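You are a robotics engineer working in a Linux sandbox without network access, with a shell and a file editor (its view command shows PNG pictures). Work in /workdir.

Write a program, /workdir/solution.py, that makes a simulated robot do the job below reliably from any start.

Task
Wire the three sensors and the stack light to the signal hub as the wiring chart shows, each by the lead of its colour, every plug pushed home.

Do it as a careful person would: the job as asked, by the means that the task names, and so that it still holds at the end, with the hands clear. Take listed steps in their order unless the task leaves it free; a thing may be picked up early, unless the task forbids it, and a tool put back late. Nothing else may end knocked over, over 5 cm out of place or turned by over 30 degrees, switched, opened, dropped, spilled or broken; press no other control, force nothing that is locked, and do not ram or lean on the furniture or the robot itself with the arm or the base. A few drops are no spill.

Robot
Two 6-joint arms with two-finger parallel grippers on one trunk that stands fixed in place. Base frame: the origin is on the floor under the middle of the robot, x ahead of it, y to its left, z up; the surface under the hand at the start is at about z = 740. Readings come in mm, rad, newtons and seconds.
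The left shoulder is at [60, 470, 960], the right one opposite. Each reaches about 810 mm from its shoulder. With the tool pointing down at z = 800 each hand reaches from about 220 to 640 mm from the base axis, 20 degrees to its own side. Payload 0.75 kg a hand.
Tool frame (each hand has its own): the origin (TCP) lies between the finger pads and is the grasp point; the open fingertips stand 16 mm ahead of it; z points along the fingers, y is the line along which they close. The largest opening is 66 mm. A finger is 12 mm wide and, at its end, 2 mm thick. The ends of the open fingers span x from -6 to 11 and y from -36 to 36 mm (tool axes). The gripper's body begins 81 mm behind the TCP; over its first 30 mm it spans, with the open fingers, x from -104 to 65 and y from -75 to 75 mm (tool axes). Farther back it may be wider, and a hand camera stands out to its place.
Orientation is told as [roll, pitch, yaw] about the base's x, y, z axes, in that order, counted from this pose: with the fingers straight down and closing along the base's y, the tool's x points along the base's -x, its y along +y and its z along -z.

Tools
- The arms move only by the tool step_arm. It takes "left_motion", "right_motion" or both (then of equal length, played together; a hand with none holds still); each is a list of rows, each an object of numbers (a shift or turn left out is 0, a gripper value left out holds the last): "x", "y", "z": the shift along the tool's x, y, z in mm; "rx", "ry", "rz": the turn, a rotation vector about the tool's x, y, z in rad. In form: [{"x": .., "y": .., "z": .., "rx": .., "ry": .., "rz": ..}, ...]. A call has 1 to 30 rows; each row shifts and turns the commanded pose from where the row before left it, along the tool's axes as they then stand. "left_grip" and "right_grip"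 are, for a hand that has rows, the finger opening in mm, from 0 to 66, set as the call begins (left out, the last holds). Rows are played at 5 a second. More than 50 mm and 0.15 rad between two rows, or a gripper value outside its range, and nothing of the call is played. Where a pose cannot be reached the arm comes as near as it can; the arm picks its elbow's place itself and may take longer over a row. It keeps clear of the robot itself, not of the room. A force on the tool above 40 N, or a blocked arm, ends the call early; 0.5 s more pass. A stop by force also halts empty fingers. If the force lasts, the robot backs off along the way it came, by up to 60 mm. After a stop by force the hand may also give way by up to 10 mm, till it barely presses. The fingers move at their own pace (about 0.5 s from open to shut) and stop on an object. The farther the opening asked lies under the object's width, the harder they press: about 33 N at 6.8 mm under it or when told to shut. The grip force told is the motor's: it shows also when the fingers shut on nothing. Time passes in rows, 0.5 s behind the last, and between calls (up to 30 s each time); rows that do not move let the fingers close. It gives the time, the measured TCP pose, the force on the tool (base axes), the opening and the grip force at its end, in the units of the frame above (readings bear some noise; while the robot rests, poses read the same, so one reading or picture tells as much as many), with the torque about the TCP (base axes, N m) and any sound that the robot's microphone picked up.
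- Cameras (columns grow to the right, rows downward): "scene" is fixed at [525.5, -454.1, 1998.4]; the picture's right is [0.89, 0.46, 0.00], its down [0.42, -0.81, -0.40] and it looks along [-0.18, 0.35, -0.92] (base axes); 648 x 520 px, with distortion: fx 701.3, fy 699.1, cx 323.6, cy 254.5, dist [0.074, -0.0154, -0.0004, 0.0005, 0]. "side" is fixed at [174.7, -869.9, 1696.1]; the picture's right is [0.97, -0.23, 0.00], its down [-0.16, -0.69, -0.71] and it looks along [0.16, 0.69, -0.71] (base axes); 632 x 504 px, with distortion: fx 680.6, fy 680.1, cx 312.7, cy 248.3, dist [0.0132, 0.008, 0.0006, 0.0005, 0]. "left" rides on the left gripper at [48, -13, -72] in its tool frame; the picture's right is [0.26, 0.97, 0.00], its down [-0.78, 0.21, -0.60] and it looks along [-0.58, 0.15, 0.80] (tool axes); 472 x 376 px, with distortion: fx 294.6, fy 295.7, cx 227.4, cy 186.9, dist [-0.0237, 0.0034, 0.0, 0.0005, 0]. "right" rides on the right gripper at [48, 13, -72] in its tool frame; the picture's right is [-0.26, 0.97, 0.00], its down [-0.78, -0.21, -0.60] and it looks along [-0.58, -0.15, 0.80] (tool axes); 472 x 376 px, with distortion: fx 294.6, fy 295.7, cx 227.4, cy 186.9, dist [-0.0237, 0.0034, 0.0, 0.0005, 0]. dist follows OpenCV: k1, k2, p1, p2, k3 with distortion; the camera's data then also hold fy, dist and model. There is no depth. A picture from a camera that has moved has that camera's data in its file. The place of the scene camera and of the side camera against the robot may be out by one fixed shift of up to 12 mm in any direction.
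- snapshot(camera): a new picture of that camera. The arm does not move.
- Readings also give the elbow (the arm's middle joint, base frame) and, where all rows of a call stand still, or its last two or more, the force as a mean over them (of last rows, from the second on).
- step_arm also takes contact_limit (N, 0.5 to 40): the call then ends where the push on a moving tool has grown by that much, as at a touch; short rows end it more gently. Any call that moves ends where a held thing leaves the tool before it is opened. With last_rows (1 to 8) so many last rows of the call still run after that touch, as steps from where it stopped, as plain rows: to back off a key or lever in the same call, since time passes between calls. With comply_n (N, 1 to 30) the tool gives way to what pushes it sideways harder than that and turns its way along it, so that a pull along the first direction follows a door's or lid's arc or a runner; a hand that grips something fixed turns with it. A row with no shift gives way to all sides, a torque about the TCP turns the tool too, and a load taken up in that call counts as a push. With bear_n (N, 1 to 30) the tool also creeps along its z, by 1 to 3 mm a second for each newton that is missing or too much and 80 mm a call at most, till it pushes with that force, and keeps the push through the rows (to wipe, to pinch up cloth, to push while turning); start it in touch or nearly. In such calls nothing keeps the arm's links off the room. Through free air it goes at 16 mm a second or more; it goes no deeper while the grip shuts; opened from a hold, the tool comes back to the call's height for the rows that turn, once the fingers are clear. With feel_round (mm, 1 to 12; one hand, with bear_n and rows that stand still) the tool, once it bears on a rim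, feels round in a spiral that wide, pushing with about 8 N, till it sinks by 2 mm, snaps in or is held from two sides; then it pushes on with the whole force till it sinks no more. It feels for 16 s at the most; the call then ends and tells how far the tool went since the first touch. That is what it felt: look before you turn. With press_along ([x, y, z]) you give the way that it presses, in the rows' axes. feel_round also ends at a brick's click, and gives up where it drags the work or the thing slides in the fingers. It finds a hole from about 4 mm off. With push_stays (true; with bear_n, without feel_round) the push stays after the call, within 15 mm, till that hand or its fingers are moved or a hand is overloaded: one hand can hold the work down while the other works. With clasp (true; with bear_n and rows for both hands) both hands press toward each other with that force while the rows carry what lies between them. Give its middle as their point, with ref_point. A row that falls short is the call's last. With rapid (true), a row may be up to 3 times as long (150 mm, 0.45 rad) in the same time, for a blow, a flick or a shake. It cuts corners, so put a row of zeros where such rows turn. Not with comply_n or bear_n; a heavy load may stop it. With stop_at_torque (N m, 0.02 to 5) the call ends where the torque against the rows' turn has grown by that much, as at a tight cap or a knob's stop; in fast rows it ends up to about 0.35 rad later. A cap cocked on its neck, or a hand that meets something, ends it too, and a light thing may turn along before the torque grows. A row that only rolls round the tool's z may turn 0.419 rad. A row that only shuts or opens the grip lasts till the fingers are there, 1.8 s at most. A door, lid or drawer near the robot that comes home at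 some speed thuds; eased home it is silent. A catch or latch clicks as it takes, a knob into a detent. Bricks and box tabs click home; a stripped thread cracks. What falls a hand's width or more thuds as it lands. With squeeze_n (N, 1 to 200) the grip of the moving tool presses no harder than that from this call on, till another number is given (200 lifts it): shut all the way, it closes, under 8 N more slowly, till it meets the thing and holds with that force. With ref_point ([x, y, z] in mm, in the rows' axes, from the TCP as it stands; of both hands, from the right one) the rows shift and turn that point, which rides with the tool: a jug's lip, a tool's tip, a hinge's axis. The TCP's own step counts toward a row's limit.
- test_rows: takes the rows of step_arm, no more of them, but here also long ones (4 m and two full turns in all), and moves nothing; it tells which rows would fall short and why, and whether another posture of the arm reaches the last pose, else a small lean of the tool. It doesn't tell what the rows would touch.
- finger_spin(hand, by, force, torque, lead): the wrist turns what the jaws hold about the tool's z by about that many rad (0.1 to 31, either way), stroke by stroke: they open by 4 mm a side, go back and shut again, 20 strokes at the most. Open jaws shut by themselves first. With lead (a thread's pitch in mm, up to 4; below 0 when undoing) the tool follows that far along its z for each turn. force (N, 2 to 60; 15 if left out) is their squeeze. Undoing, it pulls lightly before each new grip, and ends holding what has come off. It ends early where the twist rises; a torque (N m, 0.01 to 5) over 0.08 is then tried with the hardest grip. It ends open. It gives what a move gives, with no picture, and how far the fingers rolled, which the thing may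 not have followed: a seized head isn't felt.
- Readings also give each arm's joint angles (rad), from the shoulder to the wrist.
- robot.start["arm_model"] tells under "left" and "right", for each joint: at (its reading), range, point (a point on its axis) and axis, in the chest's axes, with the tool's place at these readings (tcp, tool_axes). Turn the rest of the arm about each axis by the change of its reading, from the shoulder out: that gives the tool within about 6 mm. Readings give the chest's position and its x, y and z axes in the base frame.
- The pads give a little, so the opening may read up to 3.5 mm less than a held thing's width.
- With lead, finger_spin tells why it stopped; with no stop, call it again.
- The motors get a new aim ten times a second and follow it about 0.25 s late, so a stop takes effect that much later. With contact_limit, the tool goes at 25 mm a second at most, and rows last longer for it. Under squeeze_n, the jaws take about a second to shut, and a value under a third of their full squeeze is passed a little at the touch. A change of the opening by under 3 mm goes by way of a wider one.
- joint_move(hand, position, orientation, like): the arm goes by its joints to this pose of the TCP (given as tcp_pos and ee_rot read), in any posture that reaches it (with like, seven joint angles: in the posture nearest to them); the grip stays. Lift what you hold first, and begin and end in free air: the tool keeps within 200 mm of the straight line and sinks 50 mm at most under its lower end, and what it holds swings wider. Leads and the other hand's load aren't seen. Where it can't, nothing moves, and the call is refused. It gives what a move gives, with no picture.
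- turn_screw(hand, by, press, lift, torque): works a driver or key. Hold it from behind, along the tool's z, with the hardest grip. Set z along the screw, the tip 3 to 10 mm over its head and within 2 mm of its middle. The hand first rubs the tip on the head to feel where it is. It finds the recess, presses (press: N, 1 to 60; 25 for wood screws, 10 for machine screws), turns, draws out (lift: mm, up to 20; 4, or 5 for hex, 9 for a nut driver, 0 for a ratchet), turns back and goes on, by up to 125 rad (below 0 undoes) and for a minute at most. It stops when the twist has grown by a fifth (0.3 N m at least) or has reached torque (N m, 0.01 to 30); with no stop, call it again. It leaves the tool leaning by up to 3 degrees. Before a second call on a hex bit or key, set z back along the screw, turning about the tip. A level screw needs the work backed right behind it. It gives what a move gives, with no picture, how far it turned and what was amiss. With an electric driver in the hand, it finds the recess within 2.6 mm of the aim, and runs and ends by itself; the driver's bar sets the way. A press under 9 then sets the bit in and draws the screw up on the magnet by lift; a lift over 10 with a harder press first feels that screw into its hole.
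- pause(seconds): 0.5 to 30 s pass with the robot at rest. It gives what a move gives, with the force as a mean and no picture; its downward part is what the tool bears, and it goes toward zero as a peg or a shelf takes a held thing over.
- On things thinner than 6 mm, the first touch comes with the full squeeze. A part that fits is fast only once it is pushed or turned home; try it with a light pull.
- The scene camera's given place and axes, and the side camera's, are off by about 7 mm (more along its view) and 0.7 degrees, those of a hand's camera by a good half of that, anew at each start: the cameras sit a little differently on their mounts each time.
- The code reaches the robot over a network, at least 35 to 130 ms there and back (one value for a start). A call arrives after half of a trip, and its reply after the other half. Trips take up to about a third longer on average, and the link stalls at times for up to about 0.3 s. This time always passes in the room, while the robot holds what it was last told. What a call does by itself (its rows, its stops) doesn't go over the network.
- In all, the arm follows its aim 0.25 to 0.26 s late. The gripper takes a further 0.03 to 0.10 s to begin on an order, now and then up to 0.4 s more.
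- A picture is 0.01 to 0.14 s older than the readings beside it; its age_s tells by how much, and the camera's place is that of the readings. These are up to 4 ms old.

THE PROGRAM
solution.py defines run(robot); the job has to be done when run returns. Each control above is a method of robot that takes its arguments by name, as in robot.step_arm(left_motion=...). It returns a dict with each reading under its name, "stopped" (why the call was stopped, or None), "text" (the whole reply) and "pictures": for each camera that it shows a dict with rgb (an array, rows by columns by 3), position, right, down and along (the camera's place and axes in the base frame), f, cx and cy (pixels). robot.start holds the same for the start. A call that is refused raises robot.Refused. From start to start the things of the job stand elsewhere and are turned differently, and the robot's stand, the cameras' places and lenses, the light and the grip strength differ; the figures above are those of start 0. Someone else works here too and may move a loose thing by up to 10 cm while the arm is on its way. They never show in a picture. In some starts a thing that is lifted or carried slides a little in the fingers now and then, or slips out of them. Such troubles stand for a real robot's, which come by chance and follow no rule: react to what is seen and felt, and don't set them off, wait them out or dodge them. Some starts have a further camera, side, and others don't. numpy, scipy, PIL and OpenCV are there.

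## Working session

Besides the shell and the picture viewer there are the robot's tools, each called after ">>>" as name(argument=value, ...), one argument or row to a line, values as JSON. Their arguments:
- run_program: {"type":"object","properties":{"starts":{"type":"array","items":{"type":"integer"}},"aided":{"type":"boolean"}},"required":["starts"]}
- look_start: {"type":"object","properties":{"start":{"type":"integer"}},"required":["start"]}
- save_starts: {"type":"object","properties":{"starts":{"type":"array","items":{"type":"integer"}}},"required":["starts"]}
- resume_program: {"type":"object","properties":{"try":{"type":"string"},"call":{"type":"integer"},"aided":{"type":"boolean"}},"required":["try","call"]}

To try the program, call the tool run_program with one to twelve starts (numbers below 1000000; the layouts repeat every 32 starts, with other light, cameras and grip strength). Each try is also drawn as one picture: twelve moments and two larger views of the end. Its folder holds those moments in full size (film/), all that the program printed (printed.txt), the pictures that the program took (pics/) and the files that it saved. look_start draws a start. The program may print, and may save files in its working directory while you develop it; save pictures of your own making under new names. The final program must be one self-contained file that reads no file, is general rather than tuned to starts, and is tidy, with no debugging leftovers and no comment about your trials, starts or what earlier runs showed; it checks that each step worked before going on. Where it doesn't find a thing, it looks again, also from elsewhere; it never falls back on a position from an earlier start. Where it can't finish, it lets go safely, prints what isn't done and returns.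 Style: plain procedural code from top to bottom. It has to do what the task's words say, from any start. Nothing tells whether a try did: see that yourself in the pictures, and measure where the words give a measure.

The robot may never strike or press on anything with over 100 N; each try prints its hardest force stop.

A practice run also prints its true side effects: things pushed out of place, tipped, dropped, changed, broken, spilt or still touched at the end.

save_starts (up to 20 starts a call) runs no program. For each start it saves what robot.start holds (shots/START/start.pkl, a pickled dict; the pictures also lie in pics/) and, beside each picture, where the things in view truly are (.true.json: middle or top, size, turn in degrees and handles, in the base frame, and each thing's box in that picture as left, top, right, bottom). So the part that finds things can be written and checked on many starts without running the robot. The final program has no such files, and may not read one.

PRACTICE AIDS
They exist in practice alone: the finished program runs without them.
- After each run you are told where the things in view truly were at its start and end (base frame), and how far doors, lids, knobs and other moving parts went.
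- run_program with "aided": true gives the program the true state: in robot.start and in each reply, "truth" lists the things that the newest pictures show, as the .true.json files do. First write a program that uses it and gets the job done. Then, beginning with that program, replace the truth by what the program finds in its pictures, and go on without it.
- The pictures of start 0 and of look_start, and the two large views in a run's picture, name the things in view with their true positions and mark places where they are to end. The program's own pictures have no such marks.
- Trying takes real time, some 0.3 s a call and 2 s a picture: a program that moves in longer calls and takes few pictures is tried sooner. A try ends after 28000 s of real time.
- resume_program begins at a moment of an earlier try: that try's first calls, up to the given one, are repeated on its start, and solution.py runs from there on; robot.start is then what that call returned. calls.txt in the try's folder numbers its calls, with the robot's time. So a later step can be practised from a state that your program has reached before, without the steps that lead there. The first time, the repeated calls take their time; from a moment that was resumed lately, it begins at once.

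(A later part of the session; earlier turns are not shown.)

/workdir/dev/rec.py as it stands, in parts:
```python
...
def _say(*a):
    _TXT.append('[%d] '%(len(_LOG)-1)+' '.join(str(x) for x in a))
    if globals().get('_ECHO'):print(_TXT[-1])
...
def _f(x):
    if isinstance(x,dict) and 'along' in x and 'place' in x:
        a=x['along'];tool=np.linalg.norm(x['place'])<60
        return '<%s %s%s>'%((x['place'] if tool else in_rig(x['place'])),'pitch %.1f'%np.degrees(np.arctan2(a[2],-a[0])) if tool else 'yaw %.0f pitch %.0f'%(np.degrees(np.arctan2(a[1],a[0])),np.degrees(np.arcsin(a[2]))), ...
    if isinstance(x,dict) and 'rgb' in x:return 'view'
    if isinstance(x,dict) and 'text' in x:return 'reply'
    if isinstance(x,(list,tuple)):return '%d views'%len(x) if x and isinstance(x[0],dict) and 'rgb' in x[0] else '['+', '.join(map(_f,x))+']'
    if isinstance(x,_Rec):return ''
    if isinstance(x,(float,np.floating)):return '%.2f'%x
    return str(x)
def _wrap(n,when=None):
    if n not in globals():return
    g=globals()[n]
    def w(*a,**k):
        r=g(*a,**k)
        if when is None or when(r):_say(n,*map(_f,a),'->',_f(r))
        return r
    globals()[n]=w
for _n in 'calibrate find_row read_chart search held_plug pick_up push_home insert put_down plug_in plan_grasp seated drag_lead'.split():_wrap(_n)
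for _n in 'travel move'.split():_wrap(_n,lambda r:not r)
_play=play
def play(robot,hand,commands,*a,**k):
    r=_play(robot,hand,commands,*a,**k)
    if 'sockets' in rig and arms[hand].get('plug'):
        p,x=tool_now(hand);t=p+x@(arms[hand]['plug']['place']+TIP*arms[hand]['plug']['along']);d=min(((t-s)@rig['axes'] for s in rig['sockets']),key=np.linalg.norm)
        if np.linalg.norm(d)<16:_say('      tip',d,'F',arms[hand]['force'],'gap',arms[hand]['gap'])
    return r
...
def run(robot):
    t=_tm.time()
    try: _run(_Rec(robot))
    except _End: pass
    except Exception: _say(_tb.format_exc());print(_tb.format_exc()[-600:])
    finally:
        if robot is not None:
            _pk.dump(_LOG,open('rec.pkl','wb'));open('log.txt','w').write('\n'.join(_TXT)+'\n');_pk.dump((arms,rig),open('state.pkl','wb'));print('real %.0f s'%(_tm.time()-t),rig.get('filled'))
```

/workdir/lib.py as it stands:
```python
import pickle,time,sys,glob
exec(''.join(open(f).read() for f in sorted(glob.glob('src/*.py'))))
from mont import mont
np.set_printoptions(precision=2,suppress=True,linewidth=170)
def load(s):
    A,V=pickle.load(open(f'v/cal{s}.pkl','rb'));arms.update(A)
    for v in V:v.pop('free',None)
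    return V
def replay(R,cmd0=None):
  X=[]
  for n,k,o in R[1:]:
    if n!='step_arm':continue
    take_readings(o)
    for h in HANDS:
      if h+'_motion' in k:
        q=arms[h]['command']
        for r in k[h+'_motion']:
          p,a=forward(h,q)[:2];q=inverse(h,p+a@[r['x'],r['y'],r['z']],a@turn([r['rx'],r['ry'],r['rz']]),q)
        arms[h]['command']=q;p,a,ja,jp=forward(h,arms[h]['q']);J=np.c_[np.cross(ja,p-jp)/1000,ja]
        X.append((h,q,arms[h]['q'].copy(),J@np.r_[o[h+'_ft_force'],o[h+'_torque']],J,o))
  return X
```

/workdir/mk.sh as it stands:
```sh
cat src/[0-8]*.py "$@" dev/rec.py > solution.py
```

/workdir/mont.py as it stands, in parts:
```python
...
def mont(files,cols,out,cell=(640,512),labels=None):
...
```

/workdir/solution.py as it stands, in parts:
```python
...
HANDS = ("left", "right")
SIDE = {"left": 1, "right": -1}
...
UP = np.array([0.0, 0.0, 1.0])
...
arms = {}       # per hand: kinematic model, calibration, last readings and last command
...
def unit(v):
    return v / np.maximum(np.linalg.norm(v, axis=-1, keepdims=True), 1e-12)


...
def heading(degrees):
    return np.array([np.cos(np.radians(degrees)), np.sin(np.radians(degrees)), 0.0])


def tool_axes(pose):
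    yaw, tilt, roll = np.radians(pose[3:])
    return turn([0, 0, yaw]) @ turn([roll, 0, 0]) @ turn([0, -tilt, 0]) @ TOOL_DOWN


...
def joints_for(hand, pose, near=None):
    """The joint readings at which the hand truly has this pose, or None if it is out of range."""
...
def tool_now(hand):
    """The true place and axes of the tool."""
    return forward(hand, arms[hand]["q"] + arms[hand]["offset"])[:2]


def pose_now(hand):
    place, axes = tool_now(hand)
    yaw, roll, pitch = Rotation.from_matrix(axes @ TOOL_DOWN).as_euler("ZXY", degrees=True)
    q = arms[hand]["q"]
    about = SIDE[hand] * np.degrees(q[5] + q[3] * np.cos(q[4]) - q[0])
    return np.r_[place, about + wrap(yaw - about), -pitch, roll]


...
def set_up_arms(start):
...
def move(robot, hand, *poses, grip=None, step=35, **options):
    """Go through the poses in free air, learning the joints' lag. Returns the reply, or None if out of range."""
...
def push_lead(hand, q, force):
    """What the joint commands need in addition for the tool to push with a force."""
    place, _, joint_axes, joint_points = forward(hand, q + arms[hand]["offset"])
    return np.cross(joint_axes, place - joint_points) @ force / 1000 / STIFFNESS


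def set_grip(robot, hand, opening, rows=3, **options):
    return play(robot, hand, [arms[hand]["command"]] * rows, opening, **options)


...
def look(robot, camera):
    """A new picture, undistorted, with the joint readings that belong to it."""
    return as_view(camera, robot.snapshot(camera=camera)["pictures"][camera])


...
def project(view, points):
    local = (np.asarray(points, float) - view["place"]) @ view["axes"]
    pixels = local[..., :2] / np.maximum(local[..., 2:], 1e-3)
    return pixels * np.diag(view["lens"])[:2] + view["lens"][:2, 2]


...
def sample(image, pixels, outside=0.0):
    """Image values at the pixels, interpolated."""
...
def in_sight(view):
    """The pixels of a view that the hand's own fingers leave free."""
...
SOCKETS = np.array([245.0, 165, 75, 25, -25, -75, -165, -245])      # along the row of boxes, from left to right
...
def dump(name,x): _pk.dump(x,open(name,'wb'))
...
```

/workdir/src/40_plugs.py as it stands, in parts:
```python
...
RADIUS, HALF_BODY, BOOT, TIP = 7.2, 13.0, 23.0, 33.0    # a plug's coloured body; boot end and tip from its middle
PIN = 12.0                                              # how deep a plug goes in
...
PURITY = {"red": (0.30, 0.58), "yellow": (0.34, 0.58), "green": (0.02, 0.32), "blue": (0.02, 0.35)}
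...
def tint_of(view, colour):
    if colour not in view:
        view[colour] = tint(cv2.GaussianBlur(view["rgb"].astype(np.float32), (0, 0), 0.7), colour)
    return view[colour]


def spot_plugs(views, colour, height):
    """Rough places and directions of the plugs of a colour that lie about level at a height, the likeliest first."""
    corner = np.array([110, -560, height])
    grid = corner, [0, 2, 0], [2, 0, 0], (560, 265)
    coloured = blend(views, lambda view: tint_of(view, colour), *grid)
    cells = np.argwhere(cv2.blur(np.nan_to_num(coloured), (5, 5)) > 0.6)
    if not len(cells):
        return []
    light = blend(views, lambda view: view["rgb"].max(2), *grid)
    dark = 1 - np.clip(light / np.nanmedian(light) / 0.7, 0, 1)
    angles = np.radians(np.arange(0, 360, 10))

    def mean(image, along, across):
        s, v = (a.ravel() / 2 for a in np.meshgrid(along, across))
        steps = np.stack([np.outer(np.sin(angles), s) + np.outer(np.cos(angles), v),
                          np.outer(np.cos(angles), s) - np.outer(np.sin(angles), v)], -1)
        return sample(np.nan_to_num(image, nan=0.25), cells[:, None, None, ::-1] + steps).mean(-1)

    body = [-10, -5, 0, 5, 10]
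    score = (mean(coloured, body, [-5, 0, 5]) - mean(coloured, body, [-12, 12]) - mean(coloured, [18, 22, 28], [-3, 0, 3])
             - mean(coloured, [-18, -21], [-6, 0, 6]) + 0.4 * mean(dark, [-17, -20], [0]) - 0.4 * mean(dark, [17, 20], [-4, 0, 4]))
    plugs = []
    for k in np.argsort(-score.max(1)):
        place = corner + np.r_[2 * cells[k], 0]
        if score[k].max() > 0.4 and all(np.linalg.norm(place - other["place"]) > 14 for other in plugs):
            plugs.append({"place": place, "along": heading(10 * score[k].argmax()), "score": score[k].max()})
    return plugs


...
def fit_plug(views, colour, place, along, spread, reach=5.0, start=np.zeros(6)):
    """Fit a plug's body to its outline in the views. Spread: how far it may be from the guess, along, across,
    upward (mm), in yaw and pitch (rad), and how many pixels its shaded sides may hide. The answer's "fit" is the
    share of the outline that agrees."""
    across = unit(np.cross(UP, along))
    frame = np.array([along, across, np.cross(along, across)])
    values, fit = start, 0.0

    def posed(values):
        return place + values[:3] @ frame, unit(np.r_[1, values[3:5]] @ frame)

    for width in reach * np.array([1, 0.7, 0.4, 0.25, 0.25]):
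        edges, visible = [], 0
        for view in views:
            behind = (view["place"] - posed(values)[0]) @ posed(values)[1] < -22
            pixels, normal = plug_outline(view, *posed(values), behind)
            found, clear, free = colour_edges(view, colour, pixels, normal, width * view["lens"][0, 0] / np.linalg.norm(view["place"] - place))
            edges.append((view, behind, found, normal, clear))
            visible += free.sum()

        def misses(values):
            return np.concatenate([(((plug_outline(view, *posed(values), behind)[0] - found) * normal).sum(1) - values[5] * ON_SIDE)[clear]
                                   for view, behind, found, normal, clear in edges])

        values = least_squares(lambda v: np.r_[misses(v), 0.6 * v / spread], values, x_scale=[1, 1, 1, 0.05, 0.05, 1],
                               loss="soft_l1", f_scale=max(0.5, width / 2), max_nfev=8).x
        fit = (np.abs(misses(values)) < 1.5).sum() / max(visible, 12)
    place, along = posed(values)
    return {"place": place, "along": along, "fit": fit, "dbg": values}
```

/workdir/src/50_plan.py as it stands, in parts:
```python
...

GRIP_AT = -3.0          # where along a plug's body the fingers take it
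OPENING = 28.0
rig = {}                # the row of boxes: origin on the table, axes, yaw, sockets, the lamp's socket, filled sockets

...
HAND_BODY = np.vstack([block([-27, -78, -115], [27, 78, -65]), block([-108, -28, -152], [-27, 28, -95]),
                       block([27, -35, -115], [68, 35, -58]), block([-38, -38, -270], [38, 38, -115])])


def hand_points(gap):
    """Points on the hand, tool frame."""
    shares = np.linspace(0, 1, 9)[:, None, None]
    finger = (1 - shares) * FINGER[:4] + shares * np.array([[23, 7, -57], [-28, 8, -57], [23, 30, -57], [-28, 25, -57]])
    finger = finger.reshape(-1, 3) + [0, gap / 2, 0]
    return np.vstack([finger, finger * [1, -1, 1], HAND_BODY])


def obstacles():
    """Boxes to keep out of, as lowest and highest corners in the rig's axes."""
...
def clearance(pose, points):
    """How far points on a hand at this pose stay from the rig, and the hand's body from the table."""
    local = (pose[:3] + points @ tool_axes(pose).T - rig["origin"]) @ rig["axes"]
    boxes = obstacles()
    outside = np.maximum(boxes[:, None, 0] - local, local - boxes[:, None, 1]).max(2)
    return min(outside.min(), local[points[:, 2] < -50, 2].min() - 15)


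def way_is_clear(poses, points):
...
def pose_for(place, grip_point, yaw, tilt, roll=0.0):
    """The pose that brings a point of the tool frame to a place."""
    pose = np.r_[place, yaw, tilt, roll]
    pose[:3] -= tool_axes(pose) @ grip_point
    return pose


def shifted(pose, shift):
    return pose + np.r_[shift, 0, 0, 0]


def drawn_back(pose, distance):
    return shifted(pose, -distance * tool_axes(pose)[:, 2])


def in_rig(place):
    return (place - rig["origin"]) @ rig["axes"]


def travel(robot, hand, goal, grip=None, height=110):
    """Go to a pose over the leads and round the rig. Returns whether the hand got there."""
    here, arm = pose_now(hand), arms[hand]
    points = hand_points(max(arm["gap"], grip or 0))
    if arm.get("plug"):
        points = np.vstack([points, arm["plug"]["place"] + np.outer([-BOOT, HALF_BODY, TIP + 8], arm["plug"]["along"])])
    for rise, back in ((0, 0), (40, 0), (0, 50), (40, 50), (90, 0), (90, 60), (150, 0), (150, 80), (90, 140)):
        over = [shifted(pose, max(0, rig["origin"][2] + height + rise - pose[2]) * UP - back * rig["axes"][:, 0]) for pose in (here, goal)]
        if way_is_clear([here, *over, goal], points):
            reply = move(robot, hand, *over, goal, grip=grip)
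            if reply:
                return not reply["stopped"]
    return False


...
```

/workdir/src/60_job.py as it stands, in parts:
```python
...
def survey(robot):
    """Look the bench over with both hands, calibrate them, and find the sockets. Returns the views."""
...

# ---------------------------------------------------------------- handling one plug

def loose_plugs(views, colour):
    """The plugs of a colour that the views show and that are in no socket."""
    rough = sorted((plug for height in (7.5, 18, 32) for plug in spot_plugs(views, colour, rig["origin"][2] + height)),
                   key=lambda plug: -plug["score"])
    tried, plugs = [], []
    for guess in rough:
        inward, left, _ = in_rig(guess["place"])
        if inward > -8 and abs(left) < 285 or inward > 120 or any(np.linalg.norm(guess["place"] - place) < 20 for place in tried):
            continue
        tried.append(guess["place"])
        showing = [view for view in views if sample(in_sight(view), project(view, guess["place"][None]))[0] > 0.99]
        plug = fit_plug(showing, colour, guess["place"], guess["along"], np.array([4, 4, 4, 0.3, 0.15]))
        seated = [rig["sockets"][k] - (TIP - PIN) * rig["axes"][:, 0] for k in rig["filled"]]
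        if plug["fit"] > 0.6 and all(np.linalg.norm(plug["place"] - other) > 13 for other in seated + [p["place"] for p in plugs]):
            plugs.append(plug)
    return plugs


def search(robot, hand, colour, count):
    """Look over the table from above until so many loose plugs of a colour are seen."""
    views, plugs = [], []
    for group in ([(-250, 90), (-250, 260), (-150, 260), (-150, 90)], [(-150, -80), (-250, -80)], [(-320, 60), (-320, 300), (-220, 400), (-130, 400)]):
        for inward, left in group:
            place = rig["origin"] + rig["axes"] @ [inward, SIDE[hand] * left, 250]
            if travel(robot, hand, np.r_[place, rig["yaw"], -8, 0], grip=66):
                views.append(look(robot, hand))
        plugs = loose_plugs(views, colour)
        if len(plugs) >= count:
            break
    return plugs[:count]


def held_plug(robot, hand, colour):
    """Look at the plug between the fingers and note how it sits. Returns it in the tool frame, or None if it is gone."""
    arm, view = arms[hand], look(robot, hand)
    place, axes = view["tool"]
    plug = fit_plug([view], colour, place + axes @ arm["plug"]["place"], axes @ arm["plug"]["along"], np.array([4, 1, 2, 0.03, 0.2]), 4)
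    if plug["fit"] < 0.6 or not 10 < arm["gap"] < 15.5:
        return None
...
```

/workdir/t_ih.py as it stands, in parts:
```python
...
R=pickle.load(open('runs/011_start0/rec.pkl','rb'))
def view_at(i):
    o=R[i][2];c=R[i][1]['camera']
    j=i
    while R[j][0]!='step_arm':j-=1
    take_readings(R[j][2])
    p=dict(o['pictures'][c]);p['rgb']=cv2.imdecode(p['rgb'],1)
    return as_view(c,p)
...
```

View /workdir/v/a.png

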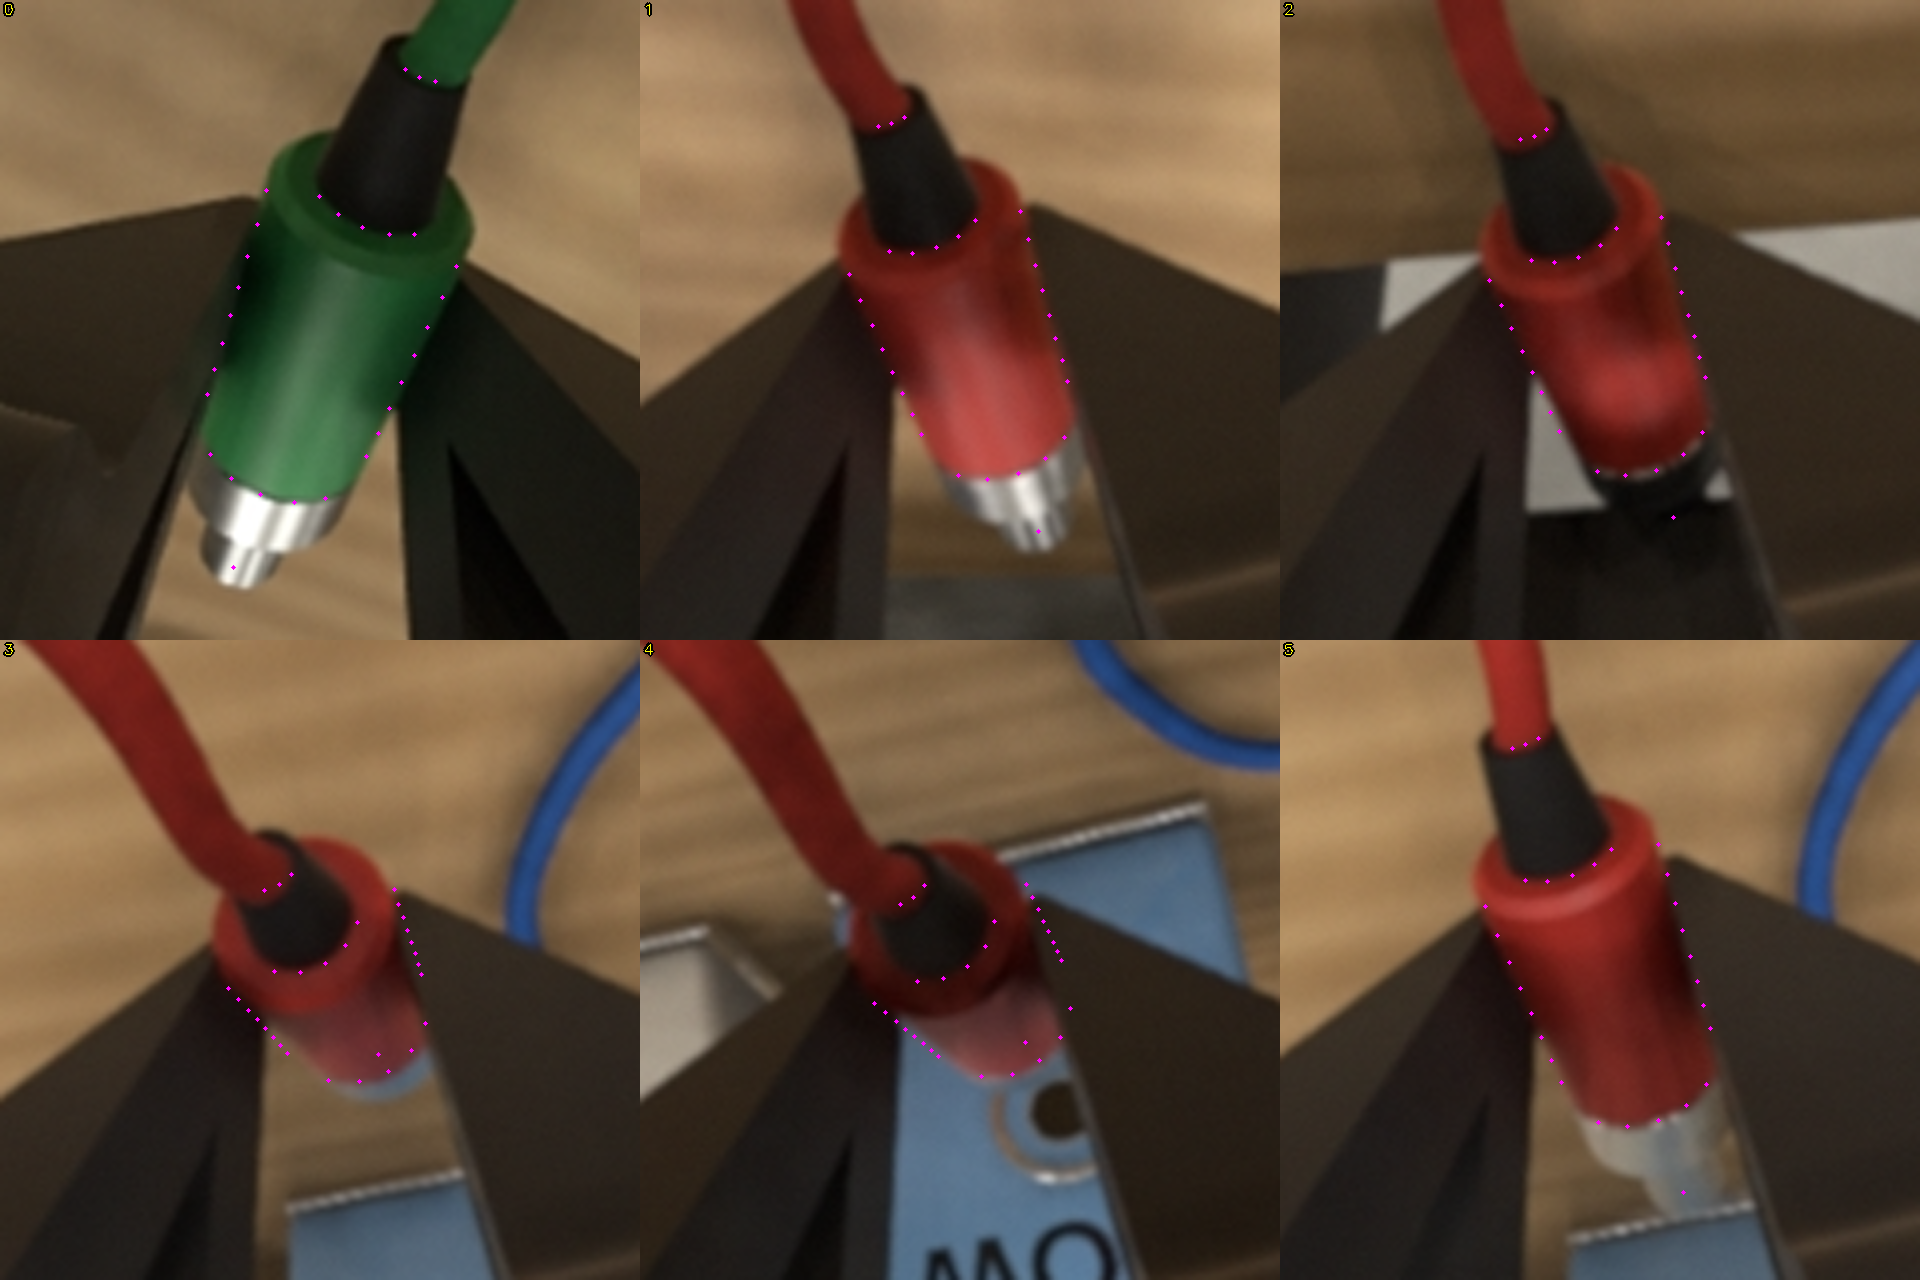

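```bash
cd /workdir && python - <<'E'
s=open('src/40_plugs.py').read()
s=s.replace("visible += free.sum()","visible += (free | clear).sum()").replace(', "dbg": values}','}')
s=s.replace('if score[k].max() > 0.4 and','if score[k].max() > 0.5 and')
s+='''

def loose_plugs(views, colour):
    """The plugs of a colour that the views show and that are in no socket, the clearest first."""
    rough = sorted((plug for height in (7.5, 18, 32) for plug in spot_plugs(views, colour, rig["origin"][2] + height)),
                   key=lambda plug: -plug["score"])
    taken = [seated_plug(socket)["place"] for socket in rig["filled"]]
    plugs = []
    for guess in rough:
        inward, left, _ = in_rig(guess["place"])
        if inward > -8 and abs(left) < 285 or inward > 120 or any(np.linalg.norm(guess["place"] - place) < 16 for place in taken):
            continue
        showing = [view for view in views if sample(in_sight(view), project(view, guess["place"][None]))[0] > 0.99]
        plug = fit_plug(showing, colour, guess["place"], guess["along"], np.array([4, 4, 4, 0.3, 0.15, 0.5])) if showing else {"fit": 0}
        if plug["fit"] > 0.6 and 2 < in_rig(plug["place"])[2] < 70 and all(np.linalg.norm(plug["place"] - place) > 13 for place in taken):
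            plugs.append(plug)
            taken.append(plug["place"])
        taken.append(guess["place"])
    return sorted(plugs, key=lambda plug: -plug["fit"])


def seated_plug(socket):
    inward = rig["axes"][:, 0]
    return {"place": rig["sockets"][socket] - (TIP - PIN) * inward, "along": inward}
'''
open('src/40_plugs.py','w').write(s)

s=open('src/50_plan.py').read()
s=s.replace('''GRIP_AT = -3.0          # where along a plug's body the fingers take it
OPENING = 28.0
''','''OPENING = 26.0
PLATE = 178.0, 840.0    # how far forward and how high the robot's base plate reaches, with a margin
''')
s=s.replace('''def hand_points(gap):''','''BETWEEN_FINGERS = np.stack(np.meshgrid(np.arange(-3, 12, 2.5), np.arange(-17.5, 18, 2.5), np.arange(-40, 15, 3)), -1).reshape(-1, 3)


def hand_points(gap):''').replace("-115])])\n\n\nBETWEEN","-115])])\nBETWEEN")
s=s.replace('''    """How far points on a hand at this pose stay from the rig, and the hand's body from the table."""
    local = (pose[:3] + points @ tool_axes(pose).T - rig["origin"]) @ rig["axes"]
    boxes = obstacles()
    outside = np.maximum(boxes[:, None, 0] - local, local - boxes[:, None, 1]).max(2)
    return min(outside.min(), local[points[:, 2] < -50, 2].min() - 15)''','''    """How far points on a hand at this pose stay from the rig and the base plate, and the hand's body from the table."""
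    places = pose[:3] + points @ tool_axes(pose).T
    local, boxes = in_rig(places), obstacles()
    outside = np.maximum(boxes[:, None, 0] - local, local - boxes[:, None, 1]).max(2)
    return min(outside.min(), (places[:, ::2] - PLATE).max(1).min(), local[points[:, 2] < -50, 2].min() - 15)''')
s=s[:s.index('def travel(')]+'''def on_rig(inward, left, up):
    return rig["origin"] + rig["axes"] @ [inward, left, up]


def within_reach(hand, pose):
    """The nearest pose to a high one that the hand reaches: lower, or more to its own side."""
    for lower, aside in sorted(((a, b) for a in range(0, 160, 25) for b in range(0, 260, 25)), key=lambda c: c[0] ** 2 + 2 * c[1] ** 2):
        near = shifted(pose, [0, SIDE[hand] * aside, -lower])
        if joints_for(hand, shifted(near, [5, -8 * SIDE[hand], 10])) is not None:
            return near
    return pose


def travel(robot, hand, goal, height=120, **options):
    """Go to a pose over the leads and round the rig. Returns whether the hand got there."""
    here, arm = pose_now(hand), arms[hand]
    points = hand_points(max(arm["gap"], options.get("grip", 0)))
    if arm.get("plug"):
        points = np.vstack([points, arm["plug"]["place"] + np.outer([-BOOT, HALF_BODY, TIP + 8], arm["plug"]["along"])])
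    for rise, back in ((0, 0), (40, 0), (0, 50), (40, 50), (90, 0), (90, 60), (150, 0), (150, 80), (90, 140)):
        over = [shifted(pose, max(0, rig["origin"][2] + height + rise - pose[2]) * UP - back * rig["axes"][:, 0]) for pose in (here, goal)]
        for corners in (over, [within_reach(hand, over[0]), within_reach(hand, (over[0] + over[1]) / 2), within_reach(hand, over[1])]):
            if way_is_clear([here, *corners, goal], points):
                reply = move(robot, hand, *corners, goal, **options)
                if reply:
                    return not reply["stopped"]
    return False


def park(robot, hand):
    """Take a hand out of the way, to its own side."""
    pose = np.array([200, SIDE[hand] * 430, 1030, 0, 0, 0.0])
    return np.linalg.norm(tool_now(hand)[0] - pose[:3]) < 60 or travel(robot, hand, pose) or travel(robot, hand, pose)


def make_room_for(robot, hand):
    return park(robot, HANDS[hand == "left"])


def grip_point(tilt):
    """Where a plug's axis crosses the pads when the fingertips stand just over the table, tool frame."""
    tilt = np.radians(tilt)
    return np.array([3.5, 0, 16 - (6.5 - 4.8 * abs(np.sin(tilt))) / np.cos(tilt)])


def grasp_pose(hand, plug, lean, grip_at):
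    """The pose that takes a plug so far from its middle, with the hand leaning along it; None if there is none."""
    yaw = np.degrees(np.arctan2(plug["along"][1], plug["along"][0]))
    place = plug["place"] + grip_at * plug["along"]
    place[2] = max(place[2], rig["origin"][2] + 6.5)
    tilt, points = lean + np.degrees(np.arcsin(plug["along"][2])), hand_points(OPENING)
    for turned in [turned + skew for skew in (0, 7, -7, 14, -14) for turned in (yaw, yaw - SIDE[hand] * 360) if abs(turned) < 250]:
        pose = pose_for(place, grip_point(tilt), turned, tilt)
        way = pose, drawn_back(pose, 30), drawn_back(pose, 80)
        if all(clearance(p, points) > 2 for p in way) and all(joints_for(hand, p) is not None for p in way[::2]):
            return pose
    return None


def entry_pose(hand, held, socket):
    """The pose that puts a held plug's tip at a socket's mouth, or None if the hand cannot push it home."""
    inward, tilt = rig["axes"][:, 0], np.degrees(np.arctan2(held["along"][2], -held["along"][0]))
    for roll in np.outer([0, 15, 30, 40, 50], [1, -1]).ravel()[1:] * -np.sign(SOCKETS[socket]):
        pose = pose_for(rig["sockets"][socket], held["place"] + TIP * held["along"], rig["yaw"], tilt, roll)
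        ends = shifted(pose, -45 * inward), shifted(pose, (PIN + 1) * inward)
        if all(clearance(p, hand_points(OPENING)) > 1.5 and joints_for(hand, p) is not None for p in ends):
            return pose
    return None


def in_hand(plug, place, axes):
    return {"place": axes.T @ (plug["place"] - place), "along": axes.T @ plug["along"]}


def cable_in_the_way(views, colour, plug, pose):
    """At how many points between and under the open fingers all views show a lead, other than the plug itself."""
    points, count = pose[:3] + BETWEEN_FINGERS @ tool_axes(pose).T, 0
    for other in PURITY:
        agreed, seen = np.ones(len(points)), np.zeros(len(points))
        for view in views:
            pixels = project(view, points)
            free = sample(in_sight(view), pixels) > 0.99
            if other == colour:
                sight = unit(points - view["place"])
                body = plug["place"] + np.outer([-12, -6, 0, 6, 12], plug["along"]) - view["place"]
                free &= (np.linalg.norm(np.cross(sight[:, None], body), axis=2).min(1) > 10.5) & (np.abs(BETWEEN_FINGERS[:, 1]) > 9)
            agreed = np.where(free, np.minimum(agreed, sample(tint_of(view, other), pixels)), agreed)
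            seen += free
        count += ((agreed > 0.4) & (seen >= 3)).sum()
    return count


def plan_grasp(views, colour, plugs, socket):
    """The best way to take one of the plugs: if possible clear of cables, and so that it can go into the socket."""
    plans = []
    for hand in HANDS:
        for rank, plug in enumerate(sorted(plugs, key=lambda plug: abs(in_rig(plug["place"])[1]))):
            for lean in (15, 22, 8, 30, 0, -10, -20):
                for grip_at in (-3, 3, -7):
                    cost = abs(lean - 15) / 4 + abs(grip_at + 3) / 2 + 4 * rank + 6 * (SIDE[hand] * SOCKETS[socket] < 0)
                    if cost >= min((plan["cost"] for plan in plans), default=1e9):
                        continue
                    pose = grasp_pose(hand, plug, lean, grip_at)
                    if pose is None:
                        break
                    direct = entry_pose(hand, in_hand(plug, pose[:3], tool_axes(pose)), socket) is not None
                    cost += min(cable_in_the_way(views, colour, plug, pose) / 1.5, 60) + 25 * (not direct) + plug.get("misses", 0) * 20
                    plans.append({"hand": hand, "plug": plug, "lean": lean, "grip_at": grip_at, "cost": cost})
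    return min(plans, key=lambda plan: plan["cost"], default=None)
'''
open('src/50_plan.py','w').write(s)

s=open('src/60_job.py').read()
s=s[:s.index('# ---------------------------------------------------------------- handling one plug')]
open('src/55_survey.py','w').write(s.rstrip()+'\n')
open('src/60_job.py','w').write('''

# ---------------------------------------------------------------- handling one plug

def look_over(robot, hand, spots):
    """Views of the table from above some spots, given for the left hand."""
    views = []
    make_room_for(robot, hand)
    for inward, left in spots:
        pose = within_reach(hand, np.r_[on_rig(inward, SIDE[hand] * left, 240), rig["yaw"], -8, 0])
        if travel(robot, hand, pose, grip=66):
            views.append(look(robot, hand))
    return views


def search(robot, colour, count, first):
    """Look over the table until so many loose plugs of a colour are seen. Returns them, and the views."""
    near, far = [(-250, 280), (-250, 110), (-150, 110), (-150, 280)], [(-150, 400), (-300, 380), (-320, 200), (-300, 20), (-130, 20)]
    views, plugs, second = [], [], HANDS[first == "left"]
    for hand, spots in ((first, near), (first, far), (second, near), (second, far)):
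        views += look_over(robot, hand, spots)
        plugs = loose_plugs(views, colour)[:count]
        if len(plugs) == count:
            break
    return plugs, views


def held_plug(robot, hand, colour):
    """Look at the plug between the fingers and note how it sits. Returns it in the tool frame, or None if it is gone."""
    arm, view = arms[hand], look(robot, hand)
    place, axes = view["tool"]
    taken = place + axes @ arm["taken"]["place"], axes @ arm["taken"]["along"]
    plug = max((fit_plug([view], colour, *taken, np.array([4, 1, 0.5, 0.03, 0.4, 2]), 4, np.array([0, 0, 0, 0, pitch, 0]))
                for pitch in (0, -0.3, 0.3)), key=lambda plug: plug["fit"])
    if plug["fit"] < 0.55 or not 10 < arm["gap"] < 15.5:
        return None
    held = in_hand(plug, place, axes)
    arm["plug"] = {"place": held["place"] * [1, 0.5, 1], "along": unit(held["along"] * [1, 0.3, 1])}
    return arm["plug"]


def pick_up(robot, colour, plan):
    """Take a plug, following it with the camera on the way down. Returns whether the hand holds it."""
    hand, plug, arm = plan["hand"], plan["plug"], arms[plan["hand"]]
    pose = grasp_pose(hand, plug, plan["lean"], plan["grip_at"])
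    if not make_room_for(robot, hand) or not travel(robot, hand, drawn_back(pose, 80), grip=OPENING):
        return False
    for distance in (25, 0):
        view = look(robot, hand)
        plug = fit_plug([view], colour, plug["place"], plug["along"], np.array([3, 3, 1.5, 0.2, 0.07, 1]))
        new = grasp_pose(hand, plug, plan["lean"], plan["grip_at"])
        if plug["fit"] < 0.55 or new is None or abs(new[3] - pose[3]) > 40:
            return False
        pose = new
        reply = move(robot, hand, drawn_back(pose, distance + 8), drawn_back(pose, distance), step=15)
        if not reply or reply["stopped"]:
            return False
    if np.linalg.norm(tool_now(hand)[0] - pose[:3]) > 1.5:
        move(robot, hand, pose)
    set_grip(robot, hand, 0, 5)
    held = in_hand(plug, *tool_now(hand))
    arm["plug"] = arm["taken"] = {"place": held["place"] * [1, 0, 1], "along": unit(held["along"] * [1, 0, 1])}
    if 10 < arm["gap"] < 15.5:
        move(robot, hand, shifted(pose, 25 * UP))
        if held_plug(robot, hand, colour):
            return True
        move(robot, hand, shifted(pose, 3 * UP))
    let_go(robot, hand)
    return False


def let_go(robot, hand):
    set_grip(robot, hand, OPENING)
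    arms[hand]["plug"] = None
    move(robot, hand, drawn_back(pose_now(hand), 35), step=15)


def hang_over(robot, hand, spot, height):
    """Lift the held lead till it hangs over a spot, and turn its plug toward the row there."""
    here = pose_now(hand)
    yaws = np.linspace(here[3], rig["yaw"], int(abs(here[3] - rig["yaw"]) / 30) + 2)
    poses = [within_reach(hand, np.r_[spot + HANGS_BEHIND * heading(yaw) + height * UP, yaw, 15, 0]) for yaw in yaws]
    if not travel(robot, hand, poses[0], step=20):
        return False
    reply = move(robot, hand, *poses[1:], step=20)
    return bool(reply) and not reply["stopped"]


def push_home(robot, hand, mouth):
    """From just before a socket, push the held plug in until it clicks. Returns whether it did."""
    arm, inward = arms[hand], rig["axes"][:, 0]
    start, end = (joints_for(hand, shifted(mouth, depth * inward), arm["q"]) for depth in (0, PIN))
    lead = arm["lag"][(end > start).astype(int), range(6)]

    def push(depth, force):
        q = start + (end - start) * depth / PIN
        reply = play(robot, hand, [q + lead + push_lead(hand, q, force * inward)] * 2)
        return (tool_now(hand)[0] - mouth[:3]) @ inward, "snap" in str(reply.get("heard")), reply["stopped"]

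    clicked = False
    for depth, force, least in ((3, 0, -9), (7, 1, -9), (11, 3, 2.5), (PIN, 9, 4), (PIN, 14, 4), (PIN, 18, 4), (PIN, 22, 4), (PIN, 26, 4)):
        reached, clicked, stopped = push(depth, force)
        if clicked or stopped or reached < least:
            break
    if clicked:
        push(PIN, force + 2)
    play(robot, hand, [arm["q"] + arm["lag"].mean(0)] * 2)
    return clicked


def insert(robot, hand, colour, socket):
    """Bring the held plug to a socket and push it home. Returns whether it is in."""
    inward, left = rig["axes"][:, 0], rig["axes"][:, 1]
    mouth = entry_pose(hand, arms[hand]["plug"], socket)
    if mouth is None or not travel(robot, hand, shifted(mouth, -38 * inward), step=18):
        return False
    for aside, up in ((0, 0), (0, 0), (0, 2), (0, -2)):
        for distance in (26, 16, 9, 3):
            if distance in (26, 9):
                held = held_plug(robot, hand, colour)
                mouth = held and entry_pose(hand, held, socket)
                if mouth is None or held["along"] @ arms[hand]["taken"]["along"] < np.cos(np.radians(20)):
                    return False
                mouth = shifted(mouth, aside * left + up * UP)
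            move(robot, hand, shifted(mouth, -distance * inward), step=10)
        if push_home(robot, hand, mouth):
            let_go(robot, hand)
            rig["filled"][socket] = colour
            return True
        move(robot, hand, shifted(mouth, -10 * inward), shifted(mouth, -38 * inward), step=12)
    return False


def put_down(robot, hand, left):
    """Lay a held plug on the table, pointing at the row."""
    held = arms[hand]["plug"]
    tilt = np.degrees(np.arctan2(held["along"][2], -held["along"][0]))
    if arms[hand]["gap"] > 3:
        travel(robot, hand, pose_for(on_rig(-130, left, 11), held["place"], rig["yaw"], tilt), step=18)
    let_go(robot, hand)


def plug_in(robot, colour, socket, rest):
    """Put one of a lead's loose plugs into a socket; its other plug, if loose, comes to lie so far left.
    Returns whether that worked."""
    both_loose = colour not in rig["filled"].values()
    for _ in range(3):
        plugs, views = search(robot, colour, 1 + both_loose, "left" if SOCKETS[socket] > 0 else "right")
        plan = plan_grasp(views, colour, plugs, socket)
        if plan and pick_up(robot, colour, plan):
            hand = plan["hand"]
            if (not both_loose or hang_over(robot, hand, on_rig(-130, rest, 0), HANG)) and insert(robot, hand, colour, socket):
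                return True
            put_down(robot, hand, np.clip(in_rig(tool_now(hand)[0])[1], -250, 250))
    return False


HANGS_BEHIND, HANG = 70, 380


def run(robot):
    set_up_arms(robot.start)
    survey(robot)
    for colour, socket, rest in (("green", 1, 290), ("red", 6, -290), ("blue", 7, -110), ("yellow", 0, 110),
                                 ("yellow", 3, 0), ("blue", 4, 0), ("red", 5, 0), ("green", 2, 0)):
        if not plug_in(robot, colour, socket, rest):
            print("not done:", colour, socket)
    for hand in HANDS:
        park(robot, hand)
''')
s=open('dev/rec.py').read()
s=s.replace("    if isinstance(x,dict) and 'rgb' in x:return 'view'","    if isinstance(x,dict) and 'cost' in x:return '{%s %s lean %d at %d cost %.1f}'%(x['hand'],_f(x['plug']),x['lean'],x['grip_at'],x['cost'])\n    if isinstance(x,dict) and 'rgb' in x:return 'view'")
s=s.replace("for _n in 'travel move'.split():_wrap(_n,lambda r:not r)","""for _n in 'travel hang_over'.split():_wrap(_n,lambda r:not r)
_plug_in=plug_in
def plug_in(robot,*a):
    r=_plug_in(robot,*a);_say('cpu %.0f'%_tm.process_time());return r""")
s=s.replace("_pk.dump(_LOG,open('rec.pkl','wb'))","_pk.dump(_LOG,open('rec.pkl','wb'));import resource;_say('rss',resource.getrusage(0).ru_maxrss//1000,'cpu',_tm.process_time())")
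open('dev/rec.py','w').write(s)
E
sh mk.sh; cat > t_off.py <<'E'
import sys
g={'_REPLAY':(sys.argv[1],int(sys.argv[2])),'_ECHO':1}
exec(open('solution.py').read(),g);g['run'](None)
E
cat > t_pl.py <<'E'
from t_ih import *
rig['filled']={}
for idx,col,sock in ((range(90,98),'green',1),(range(154,162),'yellow',0),(range(261,269),'red',6),(range(261,269),'blue',7)):
    V=[view_at(i) for i in idx if R[i][0]=='snapshot']
    t=time.time();P=loose_plugs(V,col);t1=time.time();p=plan_grasp(V,col,P,sock)
    print(col,len(V),[(in_rig(x['place']),x['fit']) for x in P],p and {k:p[k] for k in p if k!='plug'},p and in_rig(p['plug']['place']),t1-t,time.time()-t1)
    for x in P: print([cable_in_the_way(V,col,x,grasp_pose(p['hand'],x,10,g)) for g in (-7,-3,3) if grasp_pose(p['hand'],x,10,g) is not None])
E
python t_pl.py; (while true; do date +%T; free -m | sed -n 2p; ps aux --sort=-rss | head -4 | cut -c1-150; sleep 60; done > /tmp/mon.txt 2>&1 &) 
```

```text
green 4 [(array([-137.35,  295.88,    5.59]), np.float64(0.9770114942528736)), (array([-125.14,  233.12,    5.44]), np.float64(0.9469026548672567))] {'hand': 'left', 'lean': 15, 'grip_at': -3, 'cost': np.float64(0.0)} [-125.14  233.12    5.44] 0.34438490867614746 0.10942292213439941
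[np.int64(0), np.int64(0), np.int64(0)]
[np.int64(0), np.int64(0), np.int64(0)]
yellow 4 [(array([-107.93,   12.67,    6.77]), np.float64(0.9433962264150944)), (array([-92.5 ,  74.6 ,   6.71]), np.float64(0.8448275862068966))] {'hand': 'left', 'lean': 15, 'grip_at': -3, 'cost': np.float64(0.0)} [-107.93   12.67    6.77] 0.9732620716094971 0.10499835014343262
[np.int64(0), np.int64(0), np.int64(0)]
[np.int64(0), np.int64(0), np.int64(10)]
red 4 [(array([-191.58, -252.35,    7.04]), np.float64(1.0)), (array([-169.47, -312.39,    7.11]), np.float64(0.9885057471264368))] {'hand': 'right', 'lean': 15, 'grip_at': -3, 'cost': np.float64(0.0)} [-191.58 -252.35    7.04] 0.3174927234649658 0.44863176345825195
[np.int64(0), np.int64(0), np.int64(0)]
[np.int64(0), np.int64(0), np.int64(0)]
blue 4 [(array([-148.97, -120.04,    7.38]), np.float64(0.9885057471264368)), (array([-176.74,  -62.98,    5.45]), np.float64(0.9761904761904762))] {'hand': 'right', 'lean': 15, 'grip_at': -3, 'cost': np.float64(0.0)} [-176.74  -62.98    5.45] 0.3911561965942383 0.9833269119262695
[np.int64(0), np.int64(0), np.int64(0)]
[np.int64(0), np.int64(0), np.int64(0)]
```

```bash
cd /workdir && cat > t_pl2.py <<'E'
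from t_ih import *
rig['filled']={}
V=[view_at(i) for i in range(154,162) if R[i][0]=='snapshot']
P=loose_plugs(V,'yellow');x=P[1];pose=grasp_pose('left',x,10,-3)
g=np.stack(np.meshgrid(np.arange(-30,40,2.5),np.arange(-40,41,2.5),np.arange(-90,15,3)),-1).reshape(-1,3)
pts=pose[:3]+g@tool_axes(pose).T
t=np.array([sample(tint_of(v,'green'),project(v,pts)) for v in V]);fr=np.array([sample(in_sight(v),project(v,pts))>.99 for v in V])
m=(np.where(fr,t,1).min(0)>.4)&(fr.sum(0)>=3)
print(fr.mean(1),m.sum());print(g[m][::max(1,m.sum()//30)].tolist())
ims=[v['rgb'][...,::-1] for v in V]+[view_at(i)['rgb'][...,::-1] for i in range(162,171) if R[i][0]=='snapshot']
mont(ims,4,'v/a.png',cell=(472,376))
E
python t_pl2.py
```

```text
[1.   0.   0.08 1.  ] 58
[[-30.0, 10.0, -9.0], [-30.0, 10.0, -6.0], [-30.0, 10.0, -3.0], [-30.0, 10.0, 0.0], [-27.5, 10.0, -9.0], [-27.5, 10.0, -6.0], [-27.5, 10.0, -3.0], [-27.5, 10.0, 0.0], [-25.0, 10.0, -9.0], [-25.0, 10.0, -6.0], [-25.0, 10.0, -3.0], [-22.5, 10.0, -6.0], [-20.0, 10.0, -6.0], [-15.0, 10.0, -15.0], [-15.0, 10.0, -9.0], [-12.5, 10.0, -15.0], [-12.5, 10.0, -12.0], [-12.5, 10.0, -9.0], [-10.0, 10.0, -15.0], [-10.0, 10.0, -12.0], [-10.0, 10.0, -9.0], [-7.5, 10.0, -15.0], [-7.5, 10.0, -12.0], [-30.0, 12.5, -3.0], [-30.0, 12.5, 0.0], [-30.0, 12.5, 3.0], [-27.5, 12.5, -3.0], [-27.5, 12.5, 0.0], [-27.5, 12.5, 3.0], [-27.5, 12.5, 6.0], [-25.0, 12.5, -6.0], [-25.0, 12.5, -3.0], [-25.0, 12.5, 0.0], [-25.0, 12.5, 3.0], [-22.5, 12.5, -6.0], [-22.5, 12.5, -3.0], [-22.5, 12.5, 0.0], [-20.0, 12.5, -9.0], [-20.0, 12.5, -6.0], [-20.0, 12.5, -3.0], [-20.0, 12.5, 0.0], [-17.5, 12.5, -9.0], [-17.5, 12.5, -6.0], [-17.5, 12.5, -3.0], [-15.0, 12.5, -12.0], [-15.0, 12.5, -9.0], [-15.0, 12.5, -6.0], [-15.0, 12.5, -3.0], [-12.5, 12.5, -12.0], [-12.5, 12.5, -9.0],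 [-12.5, 12.5, -6.0], [-10.0, 12.5, -12.0], [-10.0, 12.5, -9.0], [-10.0, 12.5, -6.0], [-7.5, 12.5, -12.0], [-7.5, 12.5, -9.0], [-7.5, 12.5, -6.0], [-5.0, 12.5, -6.0]]
```

View /workdir/v/a.png

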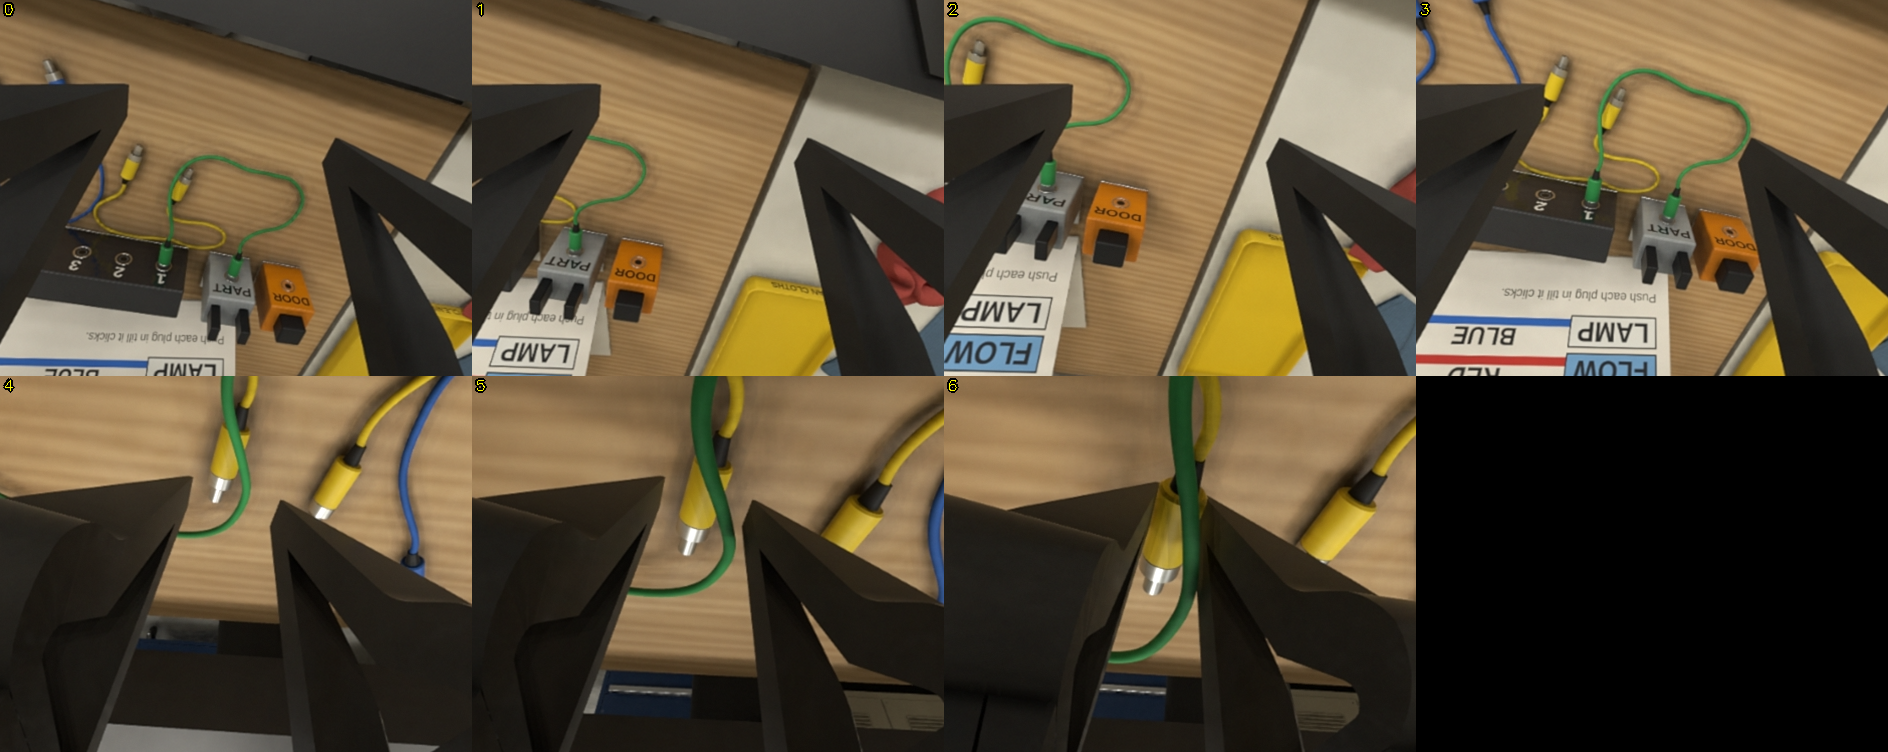

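```bash
cd /workdir && python - <<'E'
s=open('src/50_plan.py').read()
s=s.replace("(seen >= 3)","(seen >= 2)")
open('src/50_plan.py','w').write(s)
s=open('src/60_job.py').read()
s=s.replace("""    near, far = [(-250, 280), (-250, 110), (-150, 110), (-150, 280)], [(-150, 400), (-300, 380), (-320, 200), (-300, 20), (-130, 20)]
""","""    near = [(-230, 300), (-230, 180), (-230, 60), (-130, 60), (-130, 180), (-130, 300)]
    far = [(-130, 420), (-230, 420), (-310, 330), (-310, 130), (-230, -40), (-130, -40)]
""")
open('src/60_job.py','w').write(s)
E
sh mk.sh
```

```text
(no output)
```

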